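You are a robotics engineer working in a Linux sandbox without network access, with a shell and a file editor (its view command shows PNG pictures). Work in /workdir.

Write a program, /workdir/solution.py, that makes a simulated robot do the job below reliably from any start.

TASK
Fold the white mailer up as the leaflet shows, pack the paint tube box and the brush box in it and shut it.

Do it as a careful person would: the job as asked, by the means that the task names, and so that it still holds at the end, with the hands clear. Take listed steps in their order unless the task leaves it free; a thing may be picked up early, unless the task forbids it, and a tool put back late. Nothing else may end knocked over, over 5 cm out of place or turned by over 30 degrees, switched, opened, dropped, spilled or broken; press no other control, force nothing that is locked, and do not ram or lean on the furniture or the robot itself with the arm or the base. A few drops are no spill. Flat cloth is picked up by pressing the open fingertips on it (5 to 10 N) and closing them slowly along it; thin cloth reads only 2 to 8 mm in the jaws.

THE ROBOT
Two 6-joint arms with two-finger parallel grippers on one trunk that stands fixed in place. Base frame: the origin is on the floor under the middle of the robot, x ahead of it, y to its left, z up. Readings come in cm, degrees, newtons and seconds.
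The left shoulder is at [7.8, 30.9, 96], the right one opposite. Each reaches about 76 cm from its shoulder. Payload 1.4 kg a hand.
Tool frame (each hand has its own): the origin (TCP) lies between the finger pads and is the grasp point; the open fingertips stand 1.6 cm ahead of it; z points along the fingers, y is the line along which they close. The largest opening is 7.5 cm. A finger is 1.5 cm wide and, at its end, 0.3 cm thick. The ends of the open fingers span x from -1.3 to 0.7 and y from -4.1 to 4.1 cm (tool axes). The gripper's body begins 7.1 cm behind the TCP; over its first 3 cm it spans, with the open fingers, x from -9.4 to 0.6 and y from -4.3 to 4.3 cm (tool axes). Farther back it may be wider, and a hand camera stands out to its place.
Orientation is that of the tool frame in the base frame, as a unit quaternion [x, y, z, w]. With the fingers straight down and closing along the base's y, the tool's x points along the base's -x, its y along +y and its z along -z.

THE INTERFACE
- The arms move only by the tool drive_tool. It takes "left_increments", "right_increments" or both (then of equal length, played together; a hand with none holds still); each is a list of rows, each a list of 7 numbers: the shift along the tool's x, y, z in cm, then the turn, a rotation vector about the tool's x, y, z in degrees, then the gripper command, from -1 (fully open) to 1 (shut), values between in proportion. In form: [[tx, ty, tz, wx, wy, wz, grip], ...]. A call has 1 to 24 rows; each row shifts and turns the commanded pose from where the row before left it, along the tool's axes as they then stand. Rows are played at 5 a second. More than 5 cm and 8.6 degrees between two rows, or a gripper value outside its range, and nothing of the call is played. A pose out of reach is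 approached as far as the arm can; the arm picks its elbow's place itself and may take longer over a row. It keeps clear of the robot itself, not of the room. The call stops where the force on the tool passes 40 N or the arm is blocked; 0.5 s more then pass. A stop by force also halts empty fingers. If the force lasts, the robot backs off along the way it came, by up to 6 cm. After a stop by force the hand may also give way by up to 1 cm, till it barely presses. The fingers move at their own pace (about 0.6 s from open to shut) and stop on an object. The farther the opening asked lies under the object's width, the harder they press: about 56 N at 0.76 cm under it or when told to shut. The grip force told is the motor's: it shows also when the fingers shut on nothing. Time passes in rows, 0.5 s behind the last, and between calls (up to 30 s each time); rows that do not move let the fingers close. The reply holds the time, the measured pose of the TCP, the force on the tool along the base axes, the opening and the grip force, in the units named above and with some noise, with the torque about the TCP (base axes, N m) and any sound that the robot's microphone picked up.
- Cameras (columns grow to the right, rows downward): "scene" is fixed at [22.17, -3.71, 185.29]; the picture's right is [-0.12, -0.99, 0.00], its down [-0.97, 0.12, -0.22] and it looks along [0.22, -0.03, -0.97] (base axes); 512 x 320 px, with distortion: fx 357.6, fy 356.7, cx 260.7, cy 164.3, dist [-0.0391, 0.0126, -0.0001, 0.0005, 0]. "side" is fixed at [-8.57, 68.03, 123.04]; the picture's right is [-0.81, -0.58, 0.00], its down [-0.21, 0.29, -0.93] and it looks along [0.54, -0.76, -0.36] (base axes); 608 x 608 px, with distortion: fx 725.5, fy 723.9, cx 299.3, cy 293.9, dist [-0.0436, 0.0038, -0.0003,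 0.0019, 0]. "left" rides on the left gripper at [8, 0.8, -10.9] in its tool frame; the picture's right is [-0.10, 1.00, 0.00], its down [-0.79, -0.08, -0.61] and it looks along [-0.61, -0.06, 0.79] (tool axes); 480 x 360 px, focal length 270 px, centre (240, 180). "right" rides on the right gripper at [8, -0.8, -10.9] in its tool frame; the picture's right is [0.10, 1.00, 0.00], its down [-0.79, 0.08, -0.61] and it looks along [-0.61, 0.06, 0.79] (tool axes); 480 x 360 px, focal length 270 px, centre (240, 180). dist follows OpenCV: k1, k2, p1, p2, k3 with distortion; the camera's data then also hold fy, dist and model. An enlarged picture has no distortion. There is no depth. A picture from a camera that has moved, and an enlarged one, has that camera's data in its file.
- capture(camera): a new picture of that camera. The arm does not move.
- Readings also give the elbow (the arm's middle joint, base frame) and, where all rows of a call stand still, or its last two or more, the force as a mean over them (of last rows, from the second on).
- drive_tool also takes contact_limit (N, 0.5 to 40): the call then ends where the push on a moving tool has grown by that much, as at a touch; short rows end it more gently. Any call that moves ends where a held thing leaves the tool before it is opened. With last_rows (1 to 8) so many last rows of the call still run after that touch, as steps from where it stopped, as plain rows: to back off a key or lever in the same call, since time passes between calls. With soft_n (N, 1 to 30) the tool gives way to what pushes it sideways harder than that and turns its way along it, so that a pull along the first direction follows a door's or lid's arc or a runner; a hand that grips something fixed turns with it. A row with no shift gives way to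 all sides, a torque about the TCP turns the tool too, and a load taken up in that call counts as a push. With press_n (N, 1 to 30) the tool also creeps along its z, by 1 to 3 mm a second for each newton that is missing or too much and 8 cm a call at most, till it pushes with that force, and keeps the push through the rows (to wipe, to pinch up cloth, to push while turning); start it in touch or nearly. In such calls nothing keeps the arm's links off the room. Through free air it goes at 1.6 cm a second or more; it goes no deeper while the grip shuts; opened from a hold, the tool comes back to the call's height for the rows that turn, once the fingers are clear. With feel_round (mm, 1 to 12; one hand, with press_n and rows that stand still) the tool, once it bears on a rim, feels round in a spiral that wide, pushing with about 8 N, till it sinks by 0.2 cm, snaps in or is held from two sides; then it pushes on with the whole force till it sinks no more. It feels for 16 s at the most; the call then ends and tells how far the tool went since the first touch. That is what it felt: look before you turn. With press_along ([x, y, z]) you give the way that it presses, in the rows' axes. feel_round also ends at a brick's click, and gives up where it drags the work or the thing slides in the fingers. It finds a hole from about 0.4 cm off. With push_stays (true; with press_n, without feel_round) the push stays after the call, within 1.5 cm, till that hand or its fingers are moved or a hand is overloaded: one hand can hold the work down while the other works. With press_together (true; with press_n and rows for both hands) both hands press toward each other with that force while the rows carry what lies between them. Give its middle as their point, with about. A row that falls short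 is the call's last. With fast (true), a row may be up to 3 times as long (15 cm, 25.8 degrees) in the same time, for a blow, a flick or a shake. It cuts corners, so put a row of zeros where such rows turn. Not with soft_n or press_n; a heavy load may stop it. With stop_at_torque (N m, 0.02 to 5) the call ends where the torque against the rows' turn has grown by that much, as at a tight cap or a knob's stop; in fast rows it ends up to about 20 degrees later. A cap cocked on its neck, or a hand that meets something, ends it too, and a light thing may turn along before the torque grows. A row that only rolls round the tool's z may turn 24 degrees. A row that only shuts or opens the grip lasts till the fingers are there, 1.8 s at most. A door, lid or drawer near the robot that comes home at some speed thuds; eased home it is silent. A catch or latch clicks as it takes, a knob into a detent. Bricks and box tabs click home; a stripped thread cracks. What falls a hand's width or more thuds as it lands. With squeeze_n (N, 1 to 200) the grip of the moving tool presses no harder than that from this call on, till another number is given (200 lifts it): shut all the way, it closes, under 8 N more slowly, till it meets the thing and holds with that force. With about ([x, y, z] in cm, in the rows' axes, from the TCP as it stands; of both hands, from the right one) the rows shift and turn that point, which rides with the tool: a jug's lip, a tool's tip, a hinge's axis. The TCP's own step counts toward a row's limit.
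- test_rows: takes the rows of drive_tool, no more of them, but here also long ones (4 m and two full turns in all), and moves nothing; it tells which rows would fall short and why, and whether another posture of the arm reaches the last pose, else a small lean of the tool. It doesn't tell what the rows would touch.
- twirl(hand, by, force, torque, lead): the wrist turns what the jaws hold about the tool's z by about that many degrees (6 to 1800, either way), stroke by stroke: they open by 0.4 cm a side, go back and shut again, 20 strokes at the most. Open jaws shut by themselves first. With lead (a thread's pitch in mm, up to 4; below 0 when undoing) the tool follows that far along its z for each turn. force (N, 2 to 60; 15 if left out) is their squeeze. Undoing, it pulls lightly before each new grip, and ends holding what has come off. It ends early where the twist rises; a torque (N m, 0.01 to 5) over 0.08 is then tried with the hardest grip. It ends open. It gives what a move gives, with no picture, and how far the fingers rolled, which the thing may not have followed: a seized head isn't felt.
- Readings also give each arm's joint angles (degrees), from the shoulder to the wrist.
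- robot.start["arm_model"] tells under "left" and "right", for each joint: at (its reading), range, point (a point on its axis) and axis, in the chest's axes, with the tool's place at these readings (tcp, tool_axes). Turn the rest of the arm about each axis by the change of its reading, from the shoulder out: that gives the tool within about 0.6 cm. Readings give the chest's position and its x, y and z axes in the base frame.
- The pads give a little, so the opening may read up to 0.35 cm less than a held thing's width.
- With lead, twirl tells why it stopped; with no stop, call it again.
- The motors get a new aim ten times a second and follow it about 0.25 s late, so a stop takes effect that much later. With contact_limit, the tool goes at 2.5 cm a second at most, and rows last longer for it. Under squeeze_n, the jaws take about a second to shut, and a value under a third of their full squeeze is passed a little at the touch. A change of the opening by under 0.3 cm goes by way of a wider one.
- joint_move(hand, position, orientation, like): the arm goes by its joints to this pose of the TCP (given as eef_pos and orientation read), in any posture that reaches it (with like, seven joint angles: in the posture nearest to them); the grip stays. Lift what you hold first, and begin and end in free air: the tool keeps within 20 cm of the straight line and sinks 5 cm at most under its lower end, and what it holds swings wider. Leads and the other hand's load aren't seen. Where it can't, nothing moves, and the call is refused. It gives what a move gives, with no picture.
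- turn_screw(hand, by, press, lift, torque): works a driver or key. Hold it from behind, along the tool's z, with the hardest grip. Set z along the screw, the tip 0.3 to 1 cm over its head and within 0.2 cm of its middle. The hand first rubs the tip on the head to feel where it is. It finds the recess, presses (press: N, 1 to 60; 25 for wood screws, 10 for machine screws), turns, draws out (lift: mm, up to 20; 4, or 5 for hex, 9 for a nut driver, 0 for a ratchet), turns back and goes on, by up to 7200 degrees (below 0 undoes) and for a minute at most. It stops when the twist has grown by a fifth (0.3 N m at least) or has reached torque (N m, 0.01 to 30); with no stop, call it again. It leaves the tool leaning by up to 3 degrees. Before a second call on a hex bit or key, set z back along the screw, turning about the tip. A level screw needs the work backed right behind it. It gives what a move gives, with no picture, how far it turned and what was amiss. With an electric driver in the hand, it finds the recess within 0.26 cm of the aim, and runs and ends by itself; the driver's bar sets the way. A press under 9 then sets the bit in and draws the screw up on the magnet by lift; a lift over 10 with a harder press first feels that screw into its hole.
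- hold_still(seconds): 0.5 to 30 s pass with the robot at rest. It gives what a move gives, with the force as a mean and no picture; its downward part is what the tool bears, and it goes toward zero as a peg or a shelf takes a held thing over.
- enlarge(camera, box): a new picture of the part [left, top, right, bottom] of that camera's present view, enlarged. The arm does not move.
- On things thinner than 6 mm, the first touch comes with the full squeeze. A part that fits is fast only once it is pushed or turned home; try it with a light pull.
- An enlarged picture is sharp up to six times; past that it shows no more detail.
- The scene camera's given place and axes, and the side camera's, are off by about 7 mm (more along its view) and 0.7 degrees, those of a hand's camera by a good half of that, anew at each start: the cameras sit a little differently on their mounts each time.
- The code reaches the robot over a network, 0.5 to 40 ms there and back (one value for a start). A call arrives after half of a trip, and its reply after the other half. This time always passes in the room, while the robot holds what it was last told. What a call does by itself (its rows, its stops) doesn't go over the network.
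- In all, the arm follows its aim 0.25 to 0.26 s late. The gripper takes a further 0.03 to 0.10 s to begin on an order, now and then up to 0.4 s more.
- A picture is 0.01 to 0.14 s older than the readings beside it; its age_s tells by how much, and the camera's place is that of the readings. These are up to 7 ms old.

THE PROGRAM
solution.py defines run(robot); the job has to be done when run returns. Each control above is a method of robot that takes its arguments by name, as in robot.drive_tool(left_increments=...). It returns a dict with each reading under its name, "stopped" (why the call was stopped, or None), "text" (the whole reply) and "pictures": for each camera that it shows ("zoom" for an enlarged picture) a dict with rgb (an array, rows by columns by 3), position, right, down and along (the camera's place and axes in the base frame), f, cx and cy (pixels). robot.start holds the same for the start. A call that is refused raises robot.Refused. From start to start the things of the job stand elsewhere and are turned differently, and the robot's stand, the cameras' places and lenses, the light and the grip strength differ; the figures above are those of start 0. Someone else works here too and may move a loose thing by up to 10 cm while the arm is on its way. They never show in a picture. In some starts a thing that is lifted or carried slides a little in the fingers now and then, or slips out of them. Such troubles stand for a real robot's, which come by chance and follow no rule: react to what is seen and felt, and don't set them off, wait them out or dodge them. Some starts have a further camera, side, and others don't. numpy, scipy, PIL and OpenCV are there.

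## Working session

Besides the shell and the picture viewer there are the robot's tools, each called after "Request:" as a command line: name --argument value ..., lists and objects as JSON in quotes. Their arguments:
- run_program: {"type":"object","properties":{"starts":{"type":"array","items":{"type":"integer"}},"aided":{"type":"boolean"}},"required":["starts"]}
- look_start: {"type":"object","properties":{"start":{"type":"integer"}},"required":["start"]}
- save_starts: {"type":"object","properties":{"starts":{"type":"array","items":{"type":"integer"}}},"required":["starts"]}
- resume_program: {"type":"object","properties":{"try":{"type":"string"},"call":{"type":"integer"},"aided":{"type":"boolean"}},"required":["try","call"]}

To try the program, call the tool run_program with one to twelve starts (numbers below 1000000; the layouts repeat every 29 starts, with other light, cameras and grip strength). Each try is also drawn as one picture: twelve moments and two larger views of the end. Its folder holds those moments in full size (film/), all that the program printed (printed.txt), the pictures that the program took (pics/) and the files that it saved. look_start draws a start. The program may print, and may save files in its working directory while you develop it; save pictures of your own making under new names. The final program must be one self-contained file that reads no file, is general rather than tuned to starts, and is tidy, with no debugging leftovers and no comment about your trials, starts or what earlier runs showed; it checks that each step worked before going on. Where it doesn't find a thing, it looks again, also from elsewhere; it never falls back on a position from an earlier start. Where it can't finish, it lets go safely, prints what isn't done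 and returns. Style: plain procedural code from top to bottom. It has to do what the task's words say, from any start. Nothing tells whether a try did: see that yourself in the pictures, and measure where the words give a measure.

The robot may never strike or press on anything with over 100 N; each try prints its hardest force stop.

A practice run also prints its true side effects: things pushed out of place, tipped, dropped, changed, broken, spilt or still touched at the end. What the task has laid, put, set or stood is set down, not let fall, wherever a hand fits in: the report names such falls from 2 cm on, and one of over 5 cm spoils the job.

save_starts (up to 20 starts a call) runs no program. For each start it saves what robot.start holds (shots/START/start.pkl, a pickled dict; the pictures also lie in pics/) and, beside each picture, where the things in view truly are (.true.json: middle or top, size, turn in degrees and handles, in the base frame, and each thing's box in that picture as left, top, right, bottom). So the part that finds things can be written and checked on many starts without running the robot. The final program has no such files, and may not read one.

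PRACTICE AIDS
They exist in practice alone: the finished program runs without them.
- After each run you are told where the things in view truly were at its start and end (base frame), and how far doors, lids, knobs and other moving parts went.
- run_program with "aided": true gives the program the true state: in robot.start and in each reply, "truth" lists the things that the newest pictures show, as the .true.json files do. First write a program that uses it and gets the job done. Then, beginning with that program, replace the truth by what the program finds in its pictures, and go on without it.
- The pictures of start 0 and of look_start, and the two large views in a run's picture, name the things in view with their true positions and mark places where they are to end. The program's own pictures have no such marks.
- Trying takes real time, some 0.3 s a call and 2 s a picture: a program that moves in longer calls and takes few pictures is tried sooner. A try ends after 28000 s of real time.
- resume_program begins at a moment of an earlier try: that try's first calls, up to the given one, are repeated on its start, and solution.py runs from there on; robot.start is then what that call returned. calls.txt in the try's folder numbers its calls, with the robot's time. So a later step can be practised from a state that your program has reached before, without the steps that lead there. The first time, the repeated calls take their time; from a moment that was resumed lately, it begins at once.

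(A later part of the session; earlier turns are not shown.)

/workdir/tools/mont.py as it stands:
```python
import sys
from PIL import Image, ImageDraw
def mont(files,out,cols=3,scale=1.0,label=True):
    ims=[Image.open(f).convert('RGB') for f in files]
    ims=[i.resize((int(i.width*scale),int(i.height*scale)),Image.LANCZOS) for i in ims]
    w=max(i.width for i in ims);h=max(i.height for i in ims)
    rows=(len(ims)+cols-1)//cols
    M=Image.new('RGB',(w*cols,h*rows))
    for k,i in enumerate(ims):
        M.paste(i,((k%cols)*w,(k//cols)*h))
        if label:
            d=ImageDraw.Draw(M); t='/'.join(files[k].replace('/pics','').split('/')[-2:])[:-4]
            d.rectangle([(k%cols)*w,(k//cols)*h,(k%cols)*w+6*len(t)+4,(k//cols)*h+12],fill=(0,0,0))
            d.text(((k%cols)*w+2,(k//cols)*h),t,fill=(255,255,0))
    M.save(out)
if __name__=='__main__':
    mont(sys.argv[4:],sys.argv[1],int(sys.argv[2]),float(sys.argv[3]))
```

Request:
run_program --starts '[0,2,7,11,13,4,15]' --aided true

```text
start 0: the program crashed; ended at 322 s after 190 calls; force stops 1, the hardest at 40 N; side effects: mailer left side is still touched; mailer left inner is still touched; picture: runs/050_start0/film.png
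truly, at the start (base frame, cm): white mailer middle [41.1, -4.9, 74.1], turned -91.0 degrees; paint tube box middle [55.9, -25.3, 76.0], turned -133.0 degrees; white mailer inside top [41.5, -4.9, 74.3], turned -91.0 degrees; brush box middle [56.6, 11.4, 75.5], turned -61.0 degrees; white mailer right inner wall middle [40.9, -21.2, 74.1], turned to 0.0 degrees (shut 90.0, open 0.0); white mailer left inner wall middle [41.3, 11.4, 74.1], turned to -0.0 degrees (shut 90.0, open 0.0); white mailer left wall top middle [41.2, 8.7, 74.1], turned to -0.0 degrees (shut 90.0, open 0.0); white mailer right wall top middle [40.9, -18.5, 74.1], turned to -0.0 degrees (shut 90.0, open 0.0)
truly, at the end (base frame, cm): white mailer middle [40.6, 9.5, 74.2], turned -80.0 degrees; paint tube box middle [54.4, -35.8, 76.0], turned -180.0 degrees; white mailer inside top [41.0, 9.6, 74.4], turned -80.0 degrees; brush box middle [54.3, 35.1, 75.5], turned 0.0 degrees; white mailer left inner wall middle [39.2, 17.1, 76.8], turned to 96.0 degrees (shut 90.0, open 0.0); white mailer left outer wall middle [39.0, 17.7, 76.7], turned to 89.5 degrees (shut 90.0, open 0.0); white mailer right outer wall middle [42.1, 1.3, 76.7], turned to 89.4 degrees (shut 90.0, open 0.0); white mailer right inner wall middle [41.9, 2.0, 76.8], turned to 98.7 degrees (shut 90.0, open 0.0); white mailer right front ear middle [39.1, 1.1, 76.7], turned to 89.3 degrees (shut 90.0, open 0.0); white mailer left wall top middle [39.1, 17.4, 79.2], turned to 84.6 degrees (shut 90.0, open 0.0); white mailer left back ear middle [41.8, 17.8, 76.7], turned to 89.3 degrees (shut 90.0, open 0.0); white mailer left front ear middle [36.3, 16.8, 76.8], turned to 89.2 degrees (shut 90.0, open 0.0); white mailer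 right wall top middle [42.0, 1.6, 79.2], turned to 80.4 degrees (shut 90.0, open 0.0); white mailer right back ear middle [44.7, 2.1, 76.6], turned to 89.3 degrees (shut 90.0, open 0.0); white mailer left lid wing middle [43.8, 19.1, 83.4], turned to 1.2 degrees (shut 90.0, open 0.0); white mailer front wall middle [35.9, 8.6, 76.6], turned to 81.6 degrees (shut 90.0, open 0.0)
truly, parts that move: white mailer right inner wall turns from 90 (shut) to 0 (open) degrees: 0 at the start, 0 to 111.3 on the way, 98.7 at the end; white mailer left inner wall turns from 90 (shut) to 0 (open) degrees: -0 at the start, -0.1 to 111.8 on the way, 96 at the end; white mailer left wall top turns from 90 (shut) to 0 (open) degrees: -0 at the start, -0 to 90.1 on the way, 84.6 at the end; white mailer right wall top turns from 90 (shut) to 0 (open) degrees: -0 at the start, -0 to 91.2 on the way, 80.4 at the end; white mailer right front ear turns from 90 (shut) to 0 (open) degrees: -0 at the start, -9.3 to 172.1 on the way, 89.3 at the end; white mailer right outer wall turns from 90 (shut) to 0 (open) degrees: -0 at the start, -1 to 89.9 on the way, 89.4 at the end; white mailer front wall turns from 90 (shut) to 0 (open) degrees: 0 at the start, 0 to 146 on the way, 81.6 at the end; white mailer left front ear turns from 90 (shut) to 0 (open) degrees: -0 at the start, -21.9 to 172 on the way, 89.2 at the end
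TEXT EAR MISSED
145 TEXT ['heard: click']
189 TEXT ['heard: click']
190 TEXT ['stopped in row 2 (right hand): the force on the tool passed its limit at 40 N (the readings are from after the stop); the commanded pose is now the measured one']
Traceback (most recent call last):
  File "solution.py", line 634, in run
    f(); checkpoint(f.__name__)
    ~^^
  File "solution.py", line 554, in pack
    go(**{Bk:[roller(-s,7.1,1.8,0,1.8),roller(-s,7.1,8,0,1.8),roller(-s,20,12,15,3)]},n=3,squeeze_n=200)
    ~~^^^^^^^^^^^^^^^^^^^^^^^^^^^^^^^^^^^^^^^^^^^^^^^^^^^^^^^^^^^^^^^^^^^^^^^^^^^^^^^^^^^^^^^^^^^^^^^^^^
  File "solution.py", line 93, in go
    assert S.get('may_stop')
           ~~~~~^^^^^^^^^^^^
AssertionError

start 2: the program crashed; ended at 149 s after 93 calls; force stops 1, the hardest at 40 N; side effects: mailer lid is still touched; mailer flap is still touched; picture: runs/050_start2/film.png
truly, at the start (base frame, cm): white mailer middle [48.6, 7.9, 74.1], turned -111.0 degrees; paint tube box middle [59.6, -8.8, 76.0], turned -159.0 degrees; white mailer inside top [48.9, 7.8, 74.3], turned -111.0 degrees; brush box middle [48.8, 35.7, 75.5], turned -42.0 degrees; white mailer left front ear middle [45.8, 19.5, 74.1], turned to -0.0 degrees (shut 90.0, open 0.0); white mailer front wall middle [42.2, 10.3, 74.1], turned to 0.0 degrees (shut 90.0, open 0.0); white mailer left outer wall middle [52.4, 18.0, 74.1], turned to -0.0 degrees (shut 90.0, open 0.0); white mailer left wall top middle [53.4, 20.6, 74.1], turned to -0.0 degrees (shut 90.0, open 0.0); white mailer left inner wall middle [54.3, 23.2, 74.1], turned to 0.0 degrees (shut 90.0, open 0.0); white mailer right front ear middle [38.8, 1.1, 74.1], turned to -0.0 degrees (shut 90.0,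 open 0.0); white mailer left back ear middle [58.3, 14.8, 74.1], turned to 0.0 degrees (shut 90.0, open 0.0); white mailer right outer wall middle [44.7, -2.2, 74.1], turned to -0.0 degrees (shut 90.0, open 0.0); white mailer back wall middle [55.0, 5.5, 74.1], turned to -0.0 degrees (shut 90.0, open 0.0); white mailer right wall top middle [43.8, -4.8, 74.1], turned to -0.0 degrees (shut 90.0, open 0.0); white mailer right inner wall middle [42.8, -7.3, 74.1], turned to -0.0 degrees (shut 90.0, open 0.0); white mailer right back ear middle [51.3, -3.6, 74.1], turned to 0.0 degrees (shut 90.0, open 0.0)
truly, at the end (base frame, cm): white mailer middle [42.8, -9.2, 77.7], turned -100.0 degrees; paint tube box middle [54.4, -35.8, 76.0], turned -180.0 degrees; white mailer inside top [43.2, -9.3, 77.8], turned -100.0 degrees; brush box middle [53.9, 41.6, 75.5], turned 0.0 degrees; white mailer left front ear middle [37.9, 1.7, 78.0], turned to 0.7 degrees (shut 90.0, open 0.0); white mailer lid middle [49.7, -10.3, 86.2], turned to 0.2 degrees (shut 90.0, open 0.0); white mailer tuck flap middle [51.4, -10.6, 92.3], turned to -0.6 degrees (shut 90.0, open 0.0); white mailer left outer wall middle [44.6, 1.5, 77.6], turned to 0.7 degrees (shut 90.0, open 0.0); white mailer right lid wing middle [48.1, -19.1, 86.3], turned to 0.7 degrees (shut 90.0, open 0.0); white mailer left wall top middle [45.1, 4.2, 77.6], turned to 0.0 degrees (shut 90.0, open 0.0); white mailer front wall middle [36.1, -8.0, 78.1], turned to 1.1 degrees (shut 90.0, open 0.0); white mailer left inner wall middle [45.6, 6.9, 77.6], turned to -0.0 degrees (shut 90.0, open 0.0); white mailer back wall middle [47.8, -10.0, 79.8], turned to 76.4 degrees (shut 90.0, open 0.0); white mailer left back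 ear middle [49.5, -0.4, 79.5], turned to -1.2 degrees (shut 90.0, open 0.0); white mailer left lid wing middle [51.2, -1.5, 86.2], turned to 0.9 degrees (shut 90.0, open 0.0); white mailer right back ear middle [46.1, -19.7, 79.8], turned to -1.2 degrees (shut 90.0, open 0.0)
truly, parts that move: white mailer left front ear turns from 90 (shut) to 0 (open) degrees: -0 at the start, -0 to 1.2 on the way, 0.7 at the end; white mailer front wall turns from 90 (shut) to 0 (open) degrees: 0 at the start, 0 to 1.3 on the way, 1.1 at the end; white mailer left outer wall turns from 90 (shut) to 0 (open) degrees: -0 at the start, -0 to 1.8 on the way, 0.7 at the end; white mailer left wall top turns from 90 (shut) to 0 (open) degrees: -0 at the start, -0 to 0.8 on the way, 0 at the end; white mailer left inner wall turns from 90 (shut) to 0 (open) degrees: 0 at the start, 0 to 0.6 on the way, -0 at the end; white mailer right front ear turns from 90 (shut) to 0 (open) degrees: -0 at the start, -0 to 0.1 on the way, 0.1 at the end; white mailer left back ear turns from 90 (shut) to 0 (open) degrees: 0 at the start, -1.2 to 1.3 on the way, -1.2 at the end; white mailer right outer wall turns from 90 (shut) to 0 (open) degrees: -0 at the start, -0 to 8.5 on the way, 0.2 at the end
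TEXT SCOOP MISSED
93 TEXT ['stopped in row 10 (left hand): the force on the tool passed its limit at 40 N (the readings are from after the stop); the commanded pose is now the measured one']
Traceback (most recent call last):
  File "solution.py", line 634, in run
    f(); checkpoint(f.__name__)
    ~^^
  File "solution.py", line 475, in front
    go(**{Bk:[by(t,.6,6*s,0),t]},step=1.5); look('entered',Bk)
    ~~^^^^^^^^^^^^^^^^^^^^^^^^^^^^^^^^^^^^
  File "solution.py", line 93, in go
    assert S.get('may_stop')
           ~~~~~^^^^^^^^^^^^
AssertionError

start 7: the program ran to its end; ended at 528 s after 330 calls; force stops 0; side effects: none; picture: runs/050_start7/film.png
truly, at the start (base frame, cm): white mailer middle [28.4, 5.0, 74.1], turned -108.0 degrees; paint tube box middle [43.0, -14.7, 76.0], turned -134.0 degrees; white mailer inside top [28.8, 4.9, 74.3], turned -108.0 degrees; brush box middle [42.1, 26.5, 75.5], turned -48.0 degrees; white mailer left inner wall middle [33.5, 20.5, 74.1], turned to -0.0 degrees (shut 90.0, open 0.0); white mailer left wall top middle [32.7, 17.9, 74.1], turned to -0.0 degrees (shut 90.0, open 0.0); white mailer left outer wall middle [31.8, 15.2, 74.1], turned to -0.0 degrees (shut 90.0, open 0.0); white mailer left front ear middle [25.1, 16.4, 74.1], turned to -0.0 degrees (shut 90.0, open 0.0); white mailer left back ear middle [37.8, 12.2, 74.1], turned to 0.0 degrees (shut 90.0, open 0.0); white mailer left lid wing middle [44.1, 9.2, 74.1], turned to 0.0 degrees (shut 90.0, open 0.0); white mailer front wall middle [21.9, 7.1, 74.1], turned to 0.0 degrees (shut 90.0, open 0.0); white mailer back wall middle [34.9, 2.8, 74.1], turned to -0.0 degrees (shut 90.0, open 0.0); white mailer lid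 middle [41.3, 0.7, 74.1], turned to -0.0 degrees (shut 90.0, open 0.0); white mailer tuck flap middle [47.3, -1.3, 74.1], turned to -0.0 degrees (shut 90.0, open 0.0); white mailer right front ear middle [19.0, -2.3, 74.1], turned to -0.0 degrees (shut 90.0, open 0.0); white mailer right back ear middle [31.7, -6.5, 74.1], turned to 0.0 degrees (shut 90.0, open 0.0)
truly, at the end (base frame, cm): white mailer middle [42.1, 9.7, 74.1], turned -102.0 degrees; paint tube box middle [40.5, 9.8, 76.3], turned -103.0 degrees; white mailer inside top [42.5, 9.6, 74.3], turned -102.0 degrees; brush box middle [42.9, 9.9, 75.8], turned -103.0 degrees; white mailer right lid wing middle [40.4, 2.8, 80.1], turned to 94.2 degrees (shut 90.0, open 0.0); white mailer right wall top middle [40.4, 1.8, 79.1], turned to 79.3 degrees (shut 90.0, open 0.0); white mailer left lid wing middle [43.4, 16.7, 80.1], turned to 92.1 degrees (shut 90.0, open 0.0); white mailer left wall top middle [43.8, 17.5, 79.1], turned to 83.0 degrees (shut 90.0, open 0.0); white mailer tuck flap middle [38.7, 10.4, 81.9], turned to 103.1 degrees (shut 90.0, open 0.0); white mailer right front ear middle [37.5, 2.5, 76.7], turned to 89.3 degrees (shut 90.0, open 0.0); white mailer right inner wall middle [40.5, 2.2, 76.8], turned to 99.7 degrees (shut 90.0, open 0.0); white mailer right outer wall middle [40.3, 1.5, 76.6], turned to 89.5 degrees (shut 90.0, open 0.0); white mailer left outer wall middle [43.9, 17.8, 76.6], turned to 89.4 degrees (shut 90.0, open 0.0); white mailer left front ear middle [41.0, 18.1, 76.7], turned to 89.3 degrees (shut 90.0, open 0.0); white mailer lid middle [42.9, 9.5, 81.5], turned to 53.6 degrees (shut 90.0, open 0.0); white mailer left inner wall middle [43.8, 17.1, 76.8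], turned to 96.1 degrees (shut 90.0, open 0.0)
truly, parts that move: white mailer left inner wall turns from 90 (shut) to 0 (open) degrees: -0 at the start, -0 to 111.9 on the way, 96.1 at the end; white mailer left wall top turns from 90 (shut) to 0 (open) degrees: -0 at the start, -1.1 to 90.2 on the way, 83 at the end; white mailer left outer wall turns from 90 (shut) to 0 (open) degrees: -0 at the start, -4.1 to 90.6 on the way, 89.4 at the end; white mailer left front ear turns from 90 (shut) to 0 (open) degrees: -0 at the start, -0.9 to 172.1 on the way, 89.3 at the end; white mailer left back ear turns from 90 (shut) to 0 (open) degrees: 0 at the start, -12.5 to 172.1 on the way, 90.3 at the end; white mailer left lid wing turns from 90 (shut) to 0 (open) degrees: 0 at the start, -2 to 172 on the way, 92.1 at the end; white mailer front wall turns from 90 (shut) to 0 (open) degrees: 0 at the start, -1.5 to 142.4 on the way, 80.6 at the end; white mailer back wall turns from 90 (shut) to 0 (open) degrees: -0 at the start, -0 to 142.2 on the way, 91.6 at the end
: click']
TEXT WING MISSED
278 rim back=89 front=80 Lbe=89 Lfe=89 Lin=100 Lwing=92 Lout=90 Ltop=79 Rwing=94 Rtop=80 @42.3 9.8 74.1 y-11 t0
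279 rim l tip [-1.4  8.4  4.9] err [-0.4  0.1 -0. ] F [-1  1 12] g 1.2
280 tuck r tip [ 5.1 -1.2 16.1] err [ 0.2 -0.2  0.3] F [-2 -2  1] g 0.23
MARGIN right 0.38195051908516575 [ 52.1  58.6 116.3 -87.6 109.8 -87. ]
281 bent r tip [ 7.8 -1.4 11.4] err [ 0.3 -0.4 -0.4] F [-1 -4  6] g 0.22
282 bent back=80 front=80 Lbe=91 Lfe=90 Lin=97 Lwing=92 Lout=91 Ltop=82 lid=-29 Rwing=94 Rtop=80 tuck flap=129 @42.3 9.8 74.1 y-11 t0
284 bent back=80 front=80 Lbe=90 Lfe=90 Lin=97 Lwing=92 Lout=91 Ltop=82 lid=-29 Rwing=94 Rtop=80 tuck flap=129 @42.3 9.8 74.1 y-11 t0
289 bent back=80 front=80 Lbe=90 Lfe=90 Lin=97 Lwing=92 Lout=90 Ltop=82 Rwing=94 Rtop=80 tuck flap=68 @42.1 9.7 74.1 y-12 t0
292 knee back=87 front=80 Lbe=90 Lfe=90 Lin=97 Lwing=92 Lout=90 Ltop=82 lid=13 Rwing=94 Rtop=79 tuck flap=96 @42.1 9.7 74.1 y-12 t0
294 pinched r tip [ 4. -1. 12.] err [ 0.1 -0.   1.2] F [-3 -3  3] g 0.48
295 tuck back=90 front=80 Lbe=90 Lfe=90 Lin=97 Lwing=92 Lout=90 Ltop=82 lid=6 Rwing=94 Rtop=79 tuck flap=172 @42.2 9.7 74.1 y-12 t0
300 tuck back=90 front=80 Lbe=90 Lfe=90 Lin=96 Lwing=92 Lout=90 Ltop=83 Rwing=94 Rtop=79 tuck flap=104 @42.2 9.7 74.1 y-12 t0
305 half back=92 front=81 Lbe=90 Lfe=90 Lin=96 Lwing=92 Lout=90 Ltop=83 lid=35 Rwing=94 Rtop=79 tuck flap=104 @42.1 9.7 74.1 y-12 t0
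308 closing back=92 front=81 Lbe=90 Lfe=90 Lin=96 Lwing=92 Lout=90 Ltop=83 lid=54 Rwing=94 Rtop=79 tuck flap=103 @42.1 9.7 74.1 y-12 t0
311 closing back=92 front=81 Lbe=90 Lfe=90 Lin=96 Lwing=92 Lout=90 Ltop=83 lid=69 Rwing=94 Rtop=79 tuck flap=103 @42.1 9.7 74.1 y-12 t0
314 closing front=81 Lbe=90 Lfe=90 Lin=96 Lwing=92 Lout=90 Ltop=83 lid=82 Rin=100 Rwing=94 Rtop=79 tuck flap=103 @42.1 9.7 74.1 y-12 t0
318 closed front=81 Lbe=90 Lfe=90 Lin=96 Lwing=92 Lout=90 Ltop=83 lid=93 Rin=100 Rwing=94 Rtop=79 tuck flap=103 @42.1 9.7 74.1 y-12 t0
318 closed r tip [-2.1 -0.4  5.1] err [ 0.4 -0.4 -0.4] F [0 0 4] g 0.0
321 pressed front=81 Lbe=90 Lfe=90 Lin=96 Lwing=92 Lout=90 Ltop=83 lid=93 Rin=100 Rwing=94 Rtop=79 tuck flap=103 @42.1 9.7 74.1 y-12 t0
321 closed r tip [-2.3 -0.7  4.9] err [ 0.3 -0.7 -0.7] F [2 2 9] g 0.0
326 shut Lfe=89 Lin=96 Lwing=92 Lout=89 Ltop=83 lid=54 Rfe=89 Rin=100 Rwing=94 Rout=90 Rtop=79 tuck flap=103 @42.1 9.7 74.1 y-12 t0
330 end Lfe=89 Lin=96 Lwing=92 Lout=89 Ltop=83 lid=54 Rfe=89 Rin=100 Rwing=94 Rout=90 Rtop=79 tuck flap=103 @42.1 9.7 74.1 y-12 t0

start 11: the program crashed; ended at 305 s after 181 calls; force stops 1, the hardest at 40 N; side effects: mailer right side is still touched; mailer right inner is still touched; picture: runs/050_start11/film.png
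truly, at the start (base frame, cm): white mailer middle [40.1, 12.0, 74.1], turned -112.0 degrees; paint tube box middle [55.3, -7.1, 76.0], turned -143.0 degrees; white mailer inside top [40.5, 11.9, 74.3], turned -112.0 degrees; brush box middle [61.0, 30.0, 75.5], turned -63.0 degrees; white mailer left front ear middle [37.5, 23.6, 74.1], turned to -0.0 degrees (shut 90.0, open 0.0); white mailer left inner wall middle [46.2, 27.1, 74.1], turned to -0.0 degrees (shut 90.0, open 0.0); white mailer left wall top middle [45.1, 24.6, 74.1], turned to -0.0 degrees (shut 90.0, open 0.0); white mailer right inner wall middle [34.0, -3.1, 74.1], turned to 0.0 degrees (shut 90.0, open 0.0); white mailer left outer wall middle [44.1, 22.0, 74.1], turned to -0.0 degrees (shut 90.0, open 0.0); white mailer front wall middle [33.8, 14.6, 74.1], turned to 0.0 degrees (shut 90.0, open 0.0)
truly, at the end (base frame, cm): white mailer middle [41.3, -9.9, 74.3], turned -99.0 degrees; paint tube box middle [54.3, -35.8, 76.0], turned 180.0 degrees; white mailer inside top [41.6, -10.0, 74.4], turned -99.0 degrees; brush box middle [54.0, 46.1, 75.5], turned 0.0 degrees; white mailer right inner wall middle [40.0, -17.5, 76.9], turned to 100.1 degrees (shut 90.0, open 0.0); white mailer right outer wall middle [39.9, -18.2, 76.7], turned to 89.6 degrees (shut 90.0, open 0.0); white mailer left outer wall middle [42.5, -1.7, 76.7], turned to 89.4 degrees (shut 90.0, open 0.0); white mailer left inner wall middle [42.4, -2.4, 76.9], turned to 99.5 degrees (shut 90.0, open 0.0); white mailer right wall top middle [40.0, -17.8, 79.2], turned to 80.4 degrees (shut 90.0, open 0.0); white mailer left front ear middle [39.6, -1.6, 76.7], turned to 89.2 degrees (shut 90.0, open 0.0); white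 mailer right back ear middle [42.6, -18.3, 76.7], turned to 89.3 degrees (shut 90.0, open 0.0); white mailer left wall top middle [42.4, -2.0, 79.2], turned to 79.5 degrees (shut 90.0, open 0.0); white mailer right front ear middle [37.2, -17.4, 76.8], turned to 89.3 degrees (shut 90.0, open 0.0); white mailer left back ear middle [45.1, -2.4, 76.7], turned to 89.3 degrees (shut 90.0, open 0.0); white mailer right lid wing middle [44.6, -19.5, 83.5], turned to 1.3 degrees (shut 90.0, open 0.0); white mailer back wall middle [45.7, -10.6, 76.8], turned to 86.5 degrees (shut 90.0, open 0.0)
truly, parts that move: white mailer left front ear turns from 90 (shut) to 0 (open) degrees: -0 at the start, -0.9 to 172 on the way, 89.2 at the end; white mailer left inner wall turns from 90 (shut) to 0 (open) degrees: -0 at the start, -0 to 111.6 on the way, 99.5 at the end; white mailer left wall top turns from 90 (shut) to 0 (open) degrees: -0 at the start, -0.5 to 92.6 on the way, 79.5 at the end; white mailer right inner wall turns from 90 (shut) to 0 (open) degrees: 0 at the start, -0.1 to 110.9 on the way, 100.1 at the end; white mailer left outer wall turns from 90 (shut) to 0 (open) degrees: -0 at the start, -2.7 to 90.3 on the way, 89.4 at the end; white mailer front wall turns from 90 (shut) to 0 (open) degrees: 0 at the start, -0.4 to 143.6 on the way, 82.3 at the end; white mailer right front ear turns from 90 (shut) to 0 (open) degrees: -0 at the start, -14.8 to 172 on the way, 89.3 at the end; white mailer right wall top turns from 90 (shut) to 0 (open) degrees: -0 at the start, -0.2 to 91.4 on the way, 80.4 at the end
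136 TEXT ['heard: click']
180 TEXT ['heard: click']
181 TEXT ['stopped in row 2 (left hand): the force on the tool passed its limit at 40 N (the readings are from after the stop); the commanded pose is now the measured one']
Traceback (most recent call last):
  File "solution.py", line 634, in run
    f(); checkpoint(f.__name__)
    ~^^
  File "solution.py", line 554, in pack
    go(**{Bk:[roller(-s,7.1,1.8,0,1.8),roller(-s,7.1,8,0,1.8),roller(-s,20,12,15,3)]},n=3,squeeze_n=200)
    ~~^^^^^^^^^^^^^^^^^^^^^^^^^^^^^^^^^^^^^^^^^^^^^^^^^^^^^^^^^^^^^^^^^^^^^^^^^^^^^^^^^^^^^^^^^^^^^^^^^^
  File "solution.py", line 93, in go
    assert S.get('may_stop')
           ~~~~~^^^^^^^^^^^^
AssertionError

start 13: the program crashed; ended at 262 s after 152 calls; force stops 0; side effects: mailer lid is still touched; mailer flap is still touched; mailer left side is still touched; mailer left inner is still touched; picture: runs/050_start13/film.png
truly, at the start (base frame, cm): white mailer middle [43.4, -4.2, 74.1], turned -83.0 degrees; paint tube box middle [49.8, -25.2, 76.0], turned -166.0 degrees; white mailer inside top [43.8, -4.1, 74.3], turned -83.0 degrees; brush box middle [56.5, 20.3, 75.5], turned -8.0 degrees; white mailer left inner wall middle [41.4, 12.0, 74.1], turned to -0.0 degrees (shut 90.0, open 0.0); white mailer right inner wall middle [45.5, -20.3, 74.1], turned to 0.0 degrees (shut 90.0, open 0.0); white mailer left wall top middle [41.7, 9.3, 74.1], turned to -0.0 degrees (shut 90.0, open 0.0); white mailer right wall top middle [45.1, -17.6, 74.1], turned to -0.0 degrees (shut 90.0, open 0.0); measuring jug middle [67.0, 65.0, 98.2], turned 100.0 degrees; white mailer right front ear middle [38.0, -14.8, 74.1], turned to -0.0 degrees (shut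 90.0, open 0.0)
truly, at the end (base frame, cm): white mailer middle [41.0, -10.8, 74.3], turned -102.0 degrees; paint tube box middle [54.0, -35.8, 76.0], turned -180.0 degrees; white mailer inside top [41.4, -10.9, 74.4], turned -102.0 degrees; brush box middle [54.0, 35.1, 75.5], turned 0.0 degrees; white mailer left inner wall middle [42.7, -3.3, 77.0], turned to 105.9 degrees (shut 90.0, open 0.0); white mailer left outer wall middle [42.8, -2.7, 76.7], turned to 90.5 degrees (shut 90.0, open 0.0); white mailer left front ear middle [39.8, -2.4, 76.9], turned to 89.9 degrees (shut 90.0, open 0.0); white mailer left wall top middle [42.8, -3.1, 79.2], turned to 74.4 degrees (shut 90.0, open 0.0); white mailer left back ear middle [45.3, -3.6, 76.5], turned to 89.8 degrees (shut 90.0, open 0.0); white mailer lid middle [45.6, -11.8, 83.3], turned to 0.6 degrees (shut 90.0, open 0.0); white mailer tuck flap middle [45.9, -11.9, 89.6], turned to -0.9 degrees (shut 90.0, open 0.0); white mailer right lid wing middle [43.7, -20.5, 83.3], turned to 1.1 degrees (shut 90.0, open 0.0); white mailer left lid wing middle [47.5, -3.1, 83.3], turned to 1.1 degrees (shut 90.0, open 0.0); white mailer front wall middle [36.3, -9.8, 76.8], turned to 78.8 degrees (shut 90.0, open 0.0); white mailer back wall middle [45.4, -11.8, 76.6], turned to 89.0 degrees (shut 90.0, open 0.0); white mailer right back ear middle [43.3, -21.4, 76.4], turned to -1.0 degrees (shut 90.0, open 0.0)
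truly, parts that move: white mailer left inner wall turns from 90 (shut) to 0 (open) degrees: -0 at the start, -0.1 to 112.2 on the way, 105.9 at the end; white mailer right inner wall turns from 90 (shut) to 0 (open) degrees: 0 at the start, 0 to 24.1 on the way, 10.8 at the end; white mailer left wall top turns from 90 (shut) to 0 (open) degrees: -0 at the start, -0 to 94 on the way, 74.4 at the end; white mailer right wall top turns from 90 (shut) to 0 (open) degrees: -0 at the start, -0 to 16.3 on the way, 4.6 at the end; white mailer right front ear turns from 90 (shut) to 0 (open) degrees: -0 at the start, -0 to 0.1 on the way, 0.1 at the end; white mailer right outer wall turns from 90 (shut) to 0 (open) degrees: -0 at the start, -0.2 to 5.6 on the way, 0.1 at the end; white mailer front wall turns from 90 (shut) to 0 (open) degrees: 0 at the start, 0 to 145.3 on the way, 78.8 at the end; white mailer left front ear turns from 90 (shut) to 0 (open) degrees: -0 at the start, -19.9 to 172 on the way, 89.9 at the end
TEXT EAR MISSED
Traceback (most recent call last):
  File "solution.py", line 634, in run
    f(); checkpoint(f.__name__)
    ~^^
  File "solution.py", line 541, in side1
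    def side1(): side([lid_at(88,88),lid_at(80,76,z=2.2)],lambda:[hold_down(88,88,3),hold_down(89,88,16,1)])
                 ~~~~^^^^^^^^^^^^^^^^^^^^^^^^^^^^^^^^^^^^^^^^^^^^^^^^^^^^^^^^^^^^^^^^^^^^^^^^^^^^^^^^^^^^^^^
  File "solution.py", line 540, in side
    roll(Bk)
    ~~~~^^^^
  File "solution.py", line 532, in roll
    else: look('no click',*HANDS); raise RuntimeError('click')
                                   ^^^^^^^^^^^^^^^^^^^^^^^^^^^
RuntimeError: click

start 4: the program crashed; ended at 72 s after 55 calls; force stops 1, the hardest at 40 N; side effects: mailer is still touched; mailer flap is still touched; picture: runs/050_start4/film.png
truly, at the start (base frame, cm): white mailer middle [32.0, 8.4, 74.1], turned -80.0 degrees; paint tube box middle [50.8, -8.7, 76.0], turned -134.0 degrees; white mailer inside top [32.4, 8.5, 74.3], turned -80.0 degrees; brush box middle [40.5, 28.4, 75.5], turned -17.0 degrees; white mailer left wall top middle [29.6, 21.8, 74.1], turned to -0.0 degrees (shut 90.0, open 0.0); white mailer left inner wall middle [29.1, 24.5, 74.1], turned to -0.0 degrees (shut 90.0, open 0.0); white mailer left outer wall middle [30.1, 19.1, 74.1], turned to -0.0 degrees (shut 90.0, open 0.0); white mailer left back ear middle [36.8, 19.3, 74.1], turned to 0.0 degrees (shut 90.0, open 0.0); white mailer left front ear middle [23.7, 17.0, 74.1], turned to -0.0 degrees (shut 90.0, open 0.0); white mailer left lid wing middle [43.8, 19.6, 74.1], turned to 0.0 degrees (shut 90.0, open 0.0); white mailer back wall middle [38.7, 9.6, 74.1], turned to -0.0 degrees (shut 90.0, open 0.0); white mailer front wall middle [25.2, 7.3, 74.1], turned to 0.0 degrees (shut 90.0, open 0.0); white mailer lid middle [45.3, 10.8, 74.1], turned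 to -0.0 degrees (shut 90.0, open 0.0); white mailer tuck flap middle [51.5, 11.9, 74.1], turned to -0.0 degrees (shut 90.0, open 0.0); white mailer right back ear middle [40.3, -0.1, 74.1], turned to 0.0 degrees (shut 90.0, open 0.0); white mailer right outer wall middle [33.8, -2.2, 74.1], turned to -0.0 degrees (shut 90.0, open 0.0)
truly, at the end (base frame, cm): white mailer middle [27.6, -1.9, 74.4], turned -105.0 degrees; paint tube box middle [50.2, -35.9, 76.0], turned -179.0 degrees; white mailer inside top [28.0, -2.0, 74.6], turned -105.0 degrees; brush box middle [49.9, 42.1, 75.5], turned -1.0 degrees; white mailer tuck flap middle [34.9, -3.5, 89.6], turned to 1.6 degrees (shut 90.0, open 0.0); white mailer left outer wall middle [30.3, 8.5, 74.2], turned to 1.4 degrees (shut 90.0, open 0.0); white mailer left front ear middle [23.6, 9.3, 74.2], turned to 1.2 degrees (shut 90.0, open 0.0); white mailer lid middle [33.9, -3.3, 83.4], turned to 5.9 degrees (shut 90.0, open 0.0); white mailer right lid wing middle [31.6, -12.0, 83.6], turned to 1.3 degrees (shut 90.0, open 0.0); white mailer left wall top middle [31.0, 11.2, 74.2], turned to 0.1 degrees (shut 90.0, open 0.0); white mailer left back ear middle [34.9, 6.4, 76.4], turned to 1.2 degrees (shut 90.0, open 0.0); white mailer front wall middle [21.0, -0.2, 74.4], turned to 1.2 degrees (shut 90.0, open 0.0); white mailer back wall middle [32.5, -3.1, 76.8], turned to 73.7 degrees (shut 90.0, open 0.0); white mailer left inner wall middle [31.7, 13.8, 74.2], turned to 0.1 degrees (shut 90.0, open 0.0); white mailer left lid wing middle [36.1, 5.3, 83.2], turned to 0.8 degrees (shut 90.0, open 0.0); white mailer right back ear middle [30.0, -12.7, 76.9], turned to 0.0 degrees (shut 90.0, open 0.0)
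truly, parts that move: white mailer left wall top turns from 90 (shut) to 0 (open) degrees: -0 at the start, -0.1 to 0.3 on the way, 0.1 at the end; white mailer left inner wall turns from 90 (shut) to 0 (open) degrees: -0 at the start, -0.1 to 0.1 on the way, 0.1 at the end; white mailer left outer wall turns from 90 (shut) to 0 (open) degrees: -0 at the start, -0 to 1.5 on the way, 1.4 at the end; white mailer left back ear turns from 90 (shut) to 0 (open) degrees: 0 at the start, 0 to 1.2 on the way, 1.2 at the end; white mailer left front ear turns from 90 (shut) to 0 (open) degrees: -0 at the start, -0 to 1.3 on the way, 1.2 at the end; white mailer left lid wing turns from 90 (shut) to 0 (open) degrees: 0 at the start, 0 to 0.8 on the way, 0.8 at the end; white mailer back wall turns from 90 (shut) to 0 (open) degrees: -0 at the start, -0.3 to 82.8 on the way, 73.7 at the end; white mailer front wall turns from 90 (shut) to 0 (open) degrees: 0 at the start, 0 to 1.3 on the way, 1.2 at the end
55 TEXT ['stopped in row 3 (right hand): the force on the tool passed its limit at 40 N (the readings are from after the stop); the commanded pose is now the measured one']
Traceback (most recent call last):
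  File "solution.py", line 634, in run
    f(); checkpoint(f.__name__)
    ~^^
  File "solution.py", line 432, in lid_up
    go(**{A:[lifter(s,90,13,4,3,52,0,1.5),lifter(s,90,11.2,1.5,3,55,0,1.5)]})
    ~~^^^^^^^^^^^^^^^^^^^^^^^^^^^^^^^^^^^^^^^^^^^^^^^^^^^^^^^^^^^^^^^^^^^^^^^
  File "solution.py", line 93, in go
    assert S.get('may_stop')
           ~~~~~^^^^^^^^^^^^
AssertionError

start 15: the program crashed; ended at 240 s after 137 calls; force stops 1, the hardest at 40 N; side effects: mailer lid is still touched; mailer flap is still touched; picture: runs/050_start15/film.png
truly, at the start (base frame, cm): white mailer middle [49.0, 3.8, 74.1], turned -89.0 degrees; paint tube box middle [65.3, -13.3, 76.0], turned -121.0 degrees; white mailer inside top [49.4, 3.8, 74.3], turned -89.0 degrees; brush box middle [56.9, 25.9, 75.5], turned -45.0 degrees; white mailer right front ear middle [42.5, -6.1, 74.1], turned to -0.0 degrees (shut 90.0, open 0.0); white mailer right inner wall middle [49.2, -12.5, 74.1], turned to 0.0 degrees (shut 90.0, open 0.0); white mailer right wall top middle [49.2, -9.8, 74.1], turned to -0.0 degrees (shut 90.0, open 0.0); white mailer right outer wall middle [49.2, -7.0, 74.1], turned to -0.0 degrees (shut 90.0, open 0.0); white mailer front wall middle [42.2, 3.7, 74.1], turned to 0.0 degrees (shut 90.0, open 0.0); white mailer right back ear middle [55.8, -6.0, 74.1], turned to 0.0 degrees (shut 90.0, open 0.0); white mailer left front ear middle [42.2, 13.5, 74.1], turned to -0.0 degrees (shut 90.0, open 0.0); white mailer back wall middle [55.9, 3.9, 74.1], turned to -0.0 degrees (shut 90.0, open 0.0); white mailer left outer wall middle [48.9, 14.6, 74.1], turned to -0.0 degrees (shut 90.0, open 0.0); white mailer right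 lid wing middle [62.7, -5.0, 74.1], turned to 0.0 degrees (shut 90.0, open 0.0); white mailer left wall top middle [48.9, 17.4, 74.1], turned to -0.0 degrees (shut 90.0, open 0.0); white mailer lid middle [62.6, 3.9, 74.1], turned to -0.0 degrees (shut 90.0, open 0.0)
truly, at the end (base frame, cm): white mailer middle [42.5, 10.2, 74.2], turned -80.0 degrees; paint tube box middle [54.3, -35.7, 76.0], turned -180.0 degrees; white mailer inside top [42.9, 10.2, 74.3], turned -80.0 degrees; brush box middle [54.1, 37.6, 75.5], turned -1.0 degrees; white mailer right outer wall middle [43.9, 1.9, 76.6], turned to 89.4 degrees (shut 90.0, open 0.0); white mailer right inner wall middle [43.8, 2.6, 76.8], turned to 98.9 degrees (shut 90.0, open 0.0); white mailer right front ear middle [41.0, 1.8, 76.7], turned to 89.2 degrees (shut 90.0, open 0.0); white mailer right wall top middle [43.9, 2.3, 79.1], turned to 80.1 degrees (shut 90.0, open 0.0); white mailer lid middle [47.6, 11.1, 83.3], turned to 6.2 degrees (shut 90.0, open 0.0); white mailer right back ear middle [46.7, 2.8, 76.7], turned to 89.2 degrees (shut 90.0, open 0.0); white mailer tuck flap middle [47.8, 11.1, 89.6], turned to -0.8 degrees (shut 90.0, open 0.0); white mailer left lid wing middle [46.0, 19.8, 83.3], turned to 1.1 degrees (shut 90.0, open 0.0); white mailer front wall middle [37.8, 9.4, 76.5], turned to 81.2 degrees (shut 90.0, open 0.0); white mailer right lid wing middle [49.1, 2.3, 83.3], turned to 1.4 degrees (shut 90.0, open 0.0); white mailer back wall middle [47.2, 11.0, 76.6], turned to 82.3 degrees (shut 90.0, open 0.0); white mailer left back ear middle [45.5, 20.7, 76.4], turned to -1.0 degrees (shut 90.0, open 0.0)
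truly, parts that move: white mailer right front ear turns from 90 (shut) to 0 (open) degrees: -0 at the start, -17.5 to 172 on the way, 89.2 at the end; white mailer right inner wall turns from 90 (shut) to 0 (open) degrees: 0 at the start, -0.1 to 111.2 on the way, 98.9 at the end; white mailer right wall top turns from 90 (shut) to 0 (open) degrees: -0 at the start, -0.1 to 90.3 on the way, 80.1 at the end; white mailer right outer wall turns from 90 (shut) to 0 (open) degrees: -0 at the start, -0 to 90.8 on the way, 89.4 at the end; white mailer front wall turns from 90 (shut) to 0 (open) degrees: 0 at the start, 0 to 144.4 on the way, 81.2 at the end; white mailer right back ear turns from 90 (shut) to 0 (open) degrees: 0 at the start, -1.2 to 172 on the way, 89.2 at the end; white mailer left front ear turns from 90 (shut) to 0 (open) degrees: -0 at the start, -0 to 0.2 on the way, 0.2 at the end; white mailer back wall turns from 90 (shut) to 0 (open) degrees: -0 at the start, -0.1 to 140.7 on the way, 82.3 at the end
136 TEXT ['heard: click']
137 TEXT ['stopped in row 2 (right hand): the force on the tool passed its limit at 40 N (the readings are from after the stop); the commanded pose is now the measured one']
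Traceback (most recent call last):
  File "solution.py", line 634, in run
    f(); checkpoint(f.__name__)
    ~^^
  File "solution.py", line 545, in swap
    go(**{Bk:[roller(-s,7.1,2,0,1.8),roller(-s,7.1,1.8,0,1.8,fwd=48,u=1.3),roller(-s,7.5,1.8,0,.95,grip=1,fwd=48,u=1.3)]},n=3,hold=4,squeeze_n=30)
    ~~^^^^^^^^^^^^^^^^^^^^^^^^^^^^^^^^^^^^^^^^^^^^^^^^^^^^^^^^^^^^^^^^^^^^^^^^^^^^^^^^^^^^^^^^^^^^^^^^^^^^^^^^^^^^^^^^^^^^^^^^^^^^^^^^^^^^^^^^^^^^
  File "solution.py", line 93, in go
    assert S.get('may_stop')
           ~~~~~^^^^^^^^^^^^
AssertionError
```

```bash
cd /workdir; for k in 0 11 15 2 4; do echo "-- $k"; grep -v "^#" runs/050_start$k/trace.txt | tail -3 | cut -c1-150; done; echo 13; tail -14 runs/050_start13/trace.txt | cut -c1-150;  grep -h "dragged\|pinched . tip \[.\{3,4\} .7\|pinched . tip \[.\{3,4\} .8" runs/050*/log.txt
```

```text
-- 0
187 l [0.4 7.9 1.5] e[-0.5 -0.1 -0.4] F[3 0 9] g0.89 r [ 0.3 -6.9  2.6] e[0.1 0.2 0.5] F[-1  0  2] g4.09
188 l [0.3 7.9 1.4] e[-0.5 -0.1 -0.4] F[2 0 8] g0.89 r [ 0.5 -8.1  2.7] e[ 0.3 -0.1  0.3] F[2 2 1] g0.83
189 l [0.3 8.  1.4] e[-0.5 -0.1 -0.5] F[3 0 7] g0.89 r [ 0.3 -8.   2.2] e[ 0.1 -0.   0.8] F[-2  0 15] g0.94
-- 11
178 l [0.5 6.6 2.4] e[ 0.3 -0.5  0.3] F[-1  0  2] g4.11 r [ 0.5 -8.2  1.6] e[-0.4 -0.  -0.4] F[4 1 8] g0.86
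179 l [0.6 7.6 2.6] e[ 0.4 -0.4  0.2] F[ 2 -1  0] g0.86 r [ 0.5 -8.2  1.6] e[-0.4 -0.  -0.4] F[2 1 8] g0.86
180 l [0.3 7.7 2. ] e[ 0.1 -0.3  0.6] F[-2  0 13] g0.93 r [ 0.5 -7.9  1.6] e[-0.4 -0.  -0.4] F[3 0 6] g0.86
-- 15
134 l [ 4.9  1.6 10.8] e[ 0.2  0.2 -0.4] F[ 1  0 16] g0.20 r [ 0.5 -6.6  2.6] e[0.3 0.5 0.5] F[-1 -2  2] g4.13
135 l [ 4.9  1.6 10.8] e[ 0.2  0.2 -0.4] F[ 1  0 14] g0.20 r [ 0.5 -8.   2.7] e[ 0.3 -0.   0.3] F[ 3  2 -1] g0.83
136 l [ 4.9  1.7 10.8] e[ 0.2  0.2 -0.4] F[ 1  0 15] g0.20 r [ 0.2 -7.7  2.1] e[-0.   0.3  0.7] F[-2 -1 15] g0.96
-- 2
90 l [-2.  18.  11.1] e[-0.  -0.   0.1] F[-2  0  0] g7.49 r [ 5.6 -1.7 11.1] e[ 0.1 -0.2 -0. ] F[-2  0 -1] g3.52
91 l [-2.  18.  11.1] e[ 0.  -0.   0.1] F[-1  0  0] g7.49 r [ 5.6 -1.5 11.3] e[0.1 0.  0.1] F[1 0 0] g0.23
92 l [-4.2 15.   3.9] e[ 0.1 -0.   0.1] F[0 1 1] g6.59 r [ 7.3 -1.8 14.1] e[ 0.1 -0.3 -0.1] F[-2  0 -2] g0.23
-- 4
49 l [-2.   6.3  0.6] e[-0.2  0.3  0.4] F[-3  2 15] g4.02 r [ 18.8 -10.6   9.5] e[-0.3  0.1  0.2] F[-2  0  0] g5.00
53 l [-2.1  6.2  0.6] e[-0.2  0.3  0.4] F[-2  2 16] g4.02 r [18.9 -3.6  2.8] e[-0.3  0.1 -0.2] F[-2  0 -1] g5.00
54 l [-2.1  6.2  0.6] e[-0.2  0.2  0.4] F[-1  3 15] g4.02 r [ 3.2 -5.4 14.7] e[-0.4 -0.2 -0.1] F[ 1 -1  0] g3.05
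13
142 l [0.4 6.9 5.6] e[ 0.2 -0.2  0.8] F[-1  2  2] g5.08 r [ 4.6 -1.7 10.7] e[-0.1 -0.2 -0.5] F[ 2  0 14] g0.21
143 l [0.4 6.7 2.9] e[ 0.2 -0.4  0.8] F[0 0 2] g4.13 r [ 4.6 -1.7 10.7] e[-0.1 -0.2 -0.5] F[ 2  2 14] g0.21
144 l [0.5 7.6 3. ] e[ 0.3 -0.4  0.6] F[-1  2  2] g1.55 r [ 4.6 -1.7 10.7] e[-0.1 -0.2 -0.5] F[ 3  0 14] g0.21
# 144 pinched l tip [0.5 7.6 3. ] err [ 0.3 -0.4  0.6] F [-1  2  2] g 1.55
145 l [0.1 7.8 2.6] e[-0.1 -0.2  1.2] F[-4  2 13] g1.63 r [ 4.6 -1.3 10.7] e[-0.1 -0.2 -0.5] F[ 1  0 13] g0.21
# 145 dragged l tip [0.1 7.8 2.6] err [-0.1 -0.2  1.2] F [-4  2 13] g 1.63
146 l [0.4 8.1 3.1] e[0.2 0.2 0.7] F[ 1  0 -2] g0.84 r [ 4.6 -1.3 10.7] e[-0.1 -0.3 -0.5] F[ 1  0 14] g0.21
147 l [0.1 8.  2.6] e[-0.1  0.   1.2] F[-2  2 16] g0.84 r [ 4.6 -1.4 10.7] e[-0.1 -0.3 -0.5] F[ 1  0 13] g0.21
# 147 dragged l tip [0.1 8.  2.6] err [-0.1  0.   1.2] F [-2  2 16] g 0.84
148 l [-0.3  8.3  2.1] e[-0.5  0.3 -0.3] F[0 0 0] g0.84 r [ 4.6 -1.4 10.7] e[-0.1 -0.3 -0.5] F[ 1  0 14] g0.21
149 l [-0.8  8.2  1.3] e[-1.   0.2 -0.1] F[-2  1 11] g0.92 r [ 4.5 -1.3 10.7] e[-0.2 -0.3 -0.5] F[ 0  0 14] g0.21
# 149 dragged l tip [-0.8  8.2  1.3] err [-1.   0.2 -0.1] F [-2  1 11] g 0.92
150 l [-0.1  8.3  2.3] e[-0.3  0.4 -0.1] F[0 1 0] g0.87 r [ 4.5 -1.4 10.7] e[-0.2 -0.3 -0.5] F[ 1  0 13] g0.21
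# 152 no click back=89 front=79 Lbe=90 Lfe=90 Lin=106 Lout=90 Ltop=74 @41.0 -10.8 74.3 y-12 t1
145 dragged l tip [0.1 7.7 2. ] err [-0.1 -0.3  0.6] F [-2  0 15] g 0.91
188 pinched r tip [ 0.5 -8.1  2.7] err [ 0.3 -0.1  0.3] F [2 2 1] g 0.83
189 dragged r tip [ 0.3 -8.   2.2] err [ 0.1 -0.   0.8] F [-2  0 15] g 0.94
135 pinched r tip [ 0.7 -8.1  2.7] err [ 0.5 -0.1  0.3] F [ 2  2 -1] g 0.86
136 dragged r tip [ 0.5 -8.   2.2] err [ 0.3 -0.1  0.8] F [-2  0 14] g 0.94
180 dragged l tip [0.3 7.7 2. ] err [ 0.1 -0.3  0.6] F [-2  0 13] g 0.93
145 dragged l tip [0.1 7.8 2.6] err [-0.1 -0.2  1.2] F [-4  2 13] g 1.63
147 dragged l tip [0.1 8.  2.6] err [-0.1  0.   1.2] F [-2  2 16] g 0.84
149 dragged l tip [-0.8  8.2  1.3] err [-1.   0.2 -0.1] F [-2  1 11] g 0.92
135 pinched r tip [ 0.5 -8.   2.7] err [ 0.3 -0.   0.3] F [ 3  2 -1] g 0.83
136 dragged r tip [ 0.2 -7.7  2.1] err [-0.   0.3  0.7] F [-2 -1 15] g 0.96
139 pinched r tip [ 0.6 -8.   2.9] err [ 0.4 -0.   0.5] F [2 1 2] g 0.83
140 dragged r tip [ 0.4 -7.9  2.3] err [0.2 0.1 0.9] F [-2 -1 15] g 0.93
186 dragged l tip [-0.   8.   1.9] err [-0.2 -0.   0.5] F [-3  0 14] g 0.94
```

```bash
cd /workdir; python3 tools/mont.py v/b.png 3 0.9 $(ls runs/050_start4/film/* | tail -1) $(ls runs/050_start2/film/* | tail -1) $(ls runs/050_start7/film/* | tail -1); ls v | grep -i leaf
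```

```text
(no output)
```

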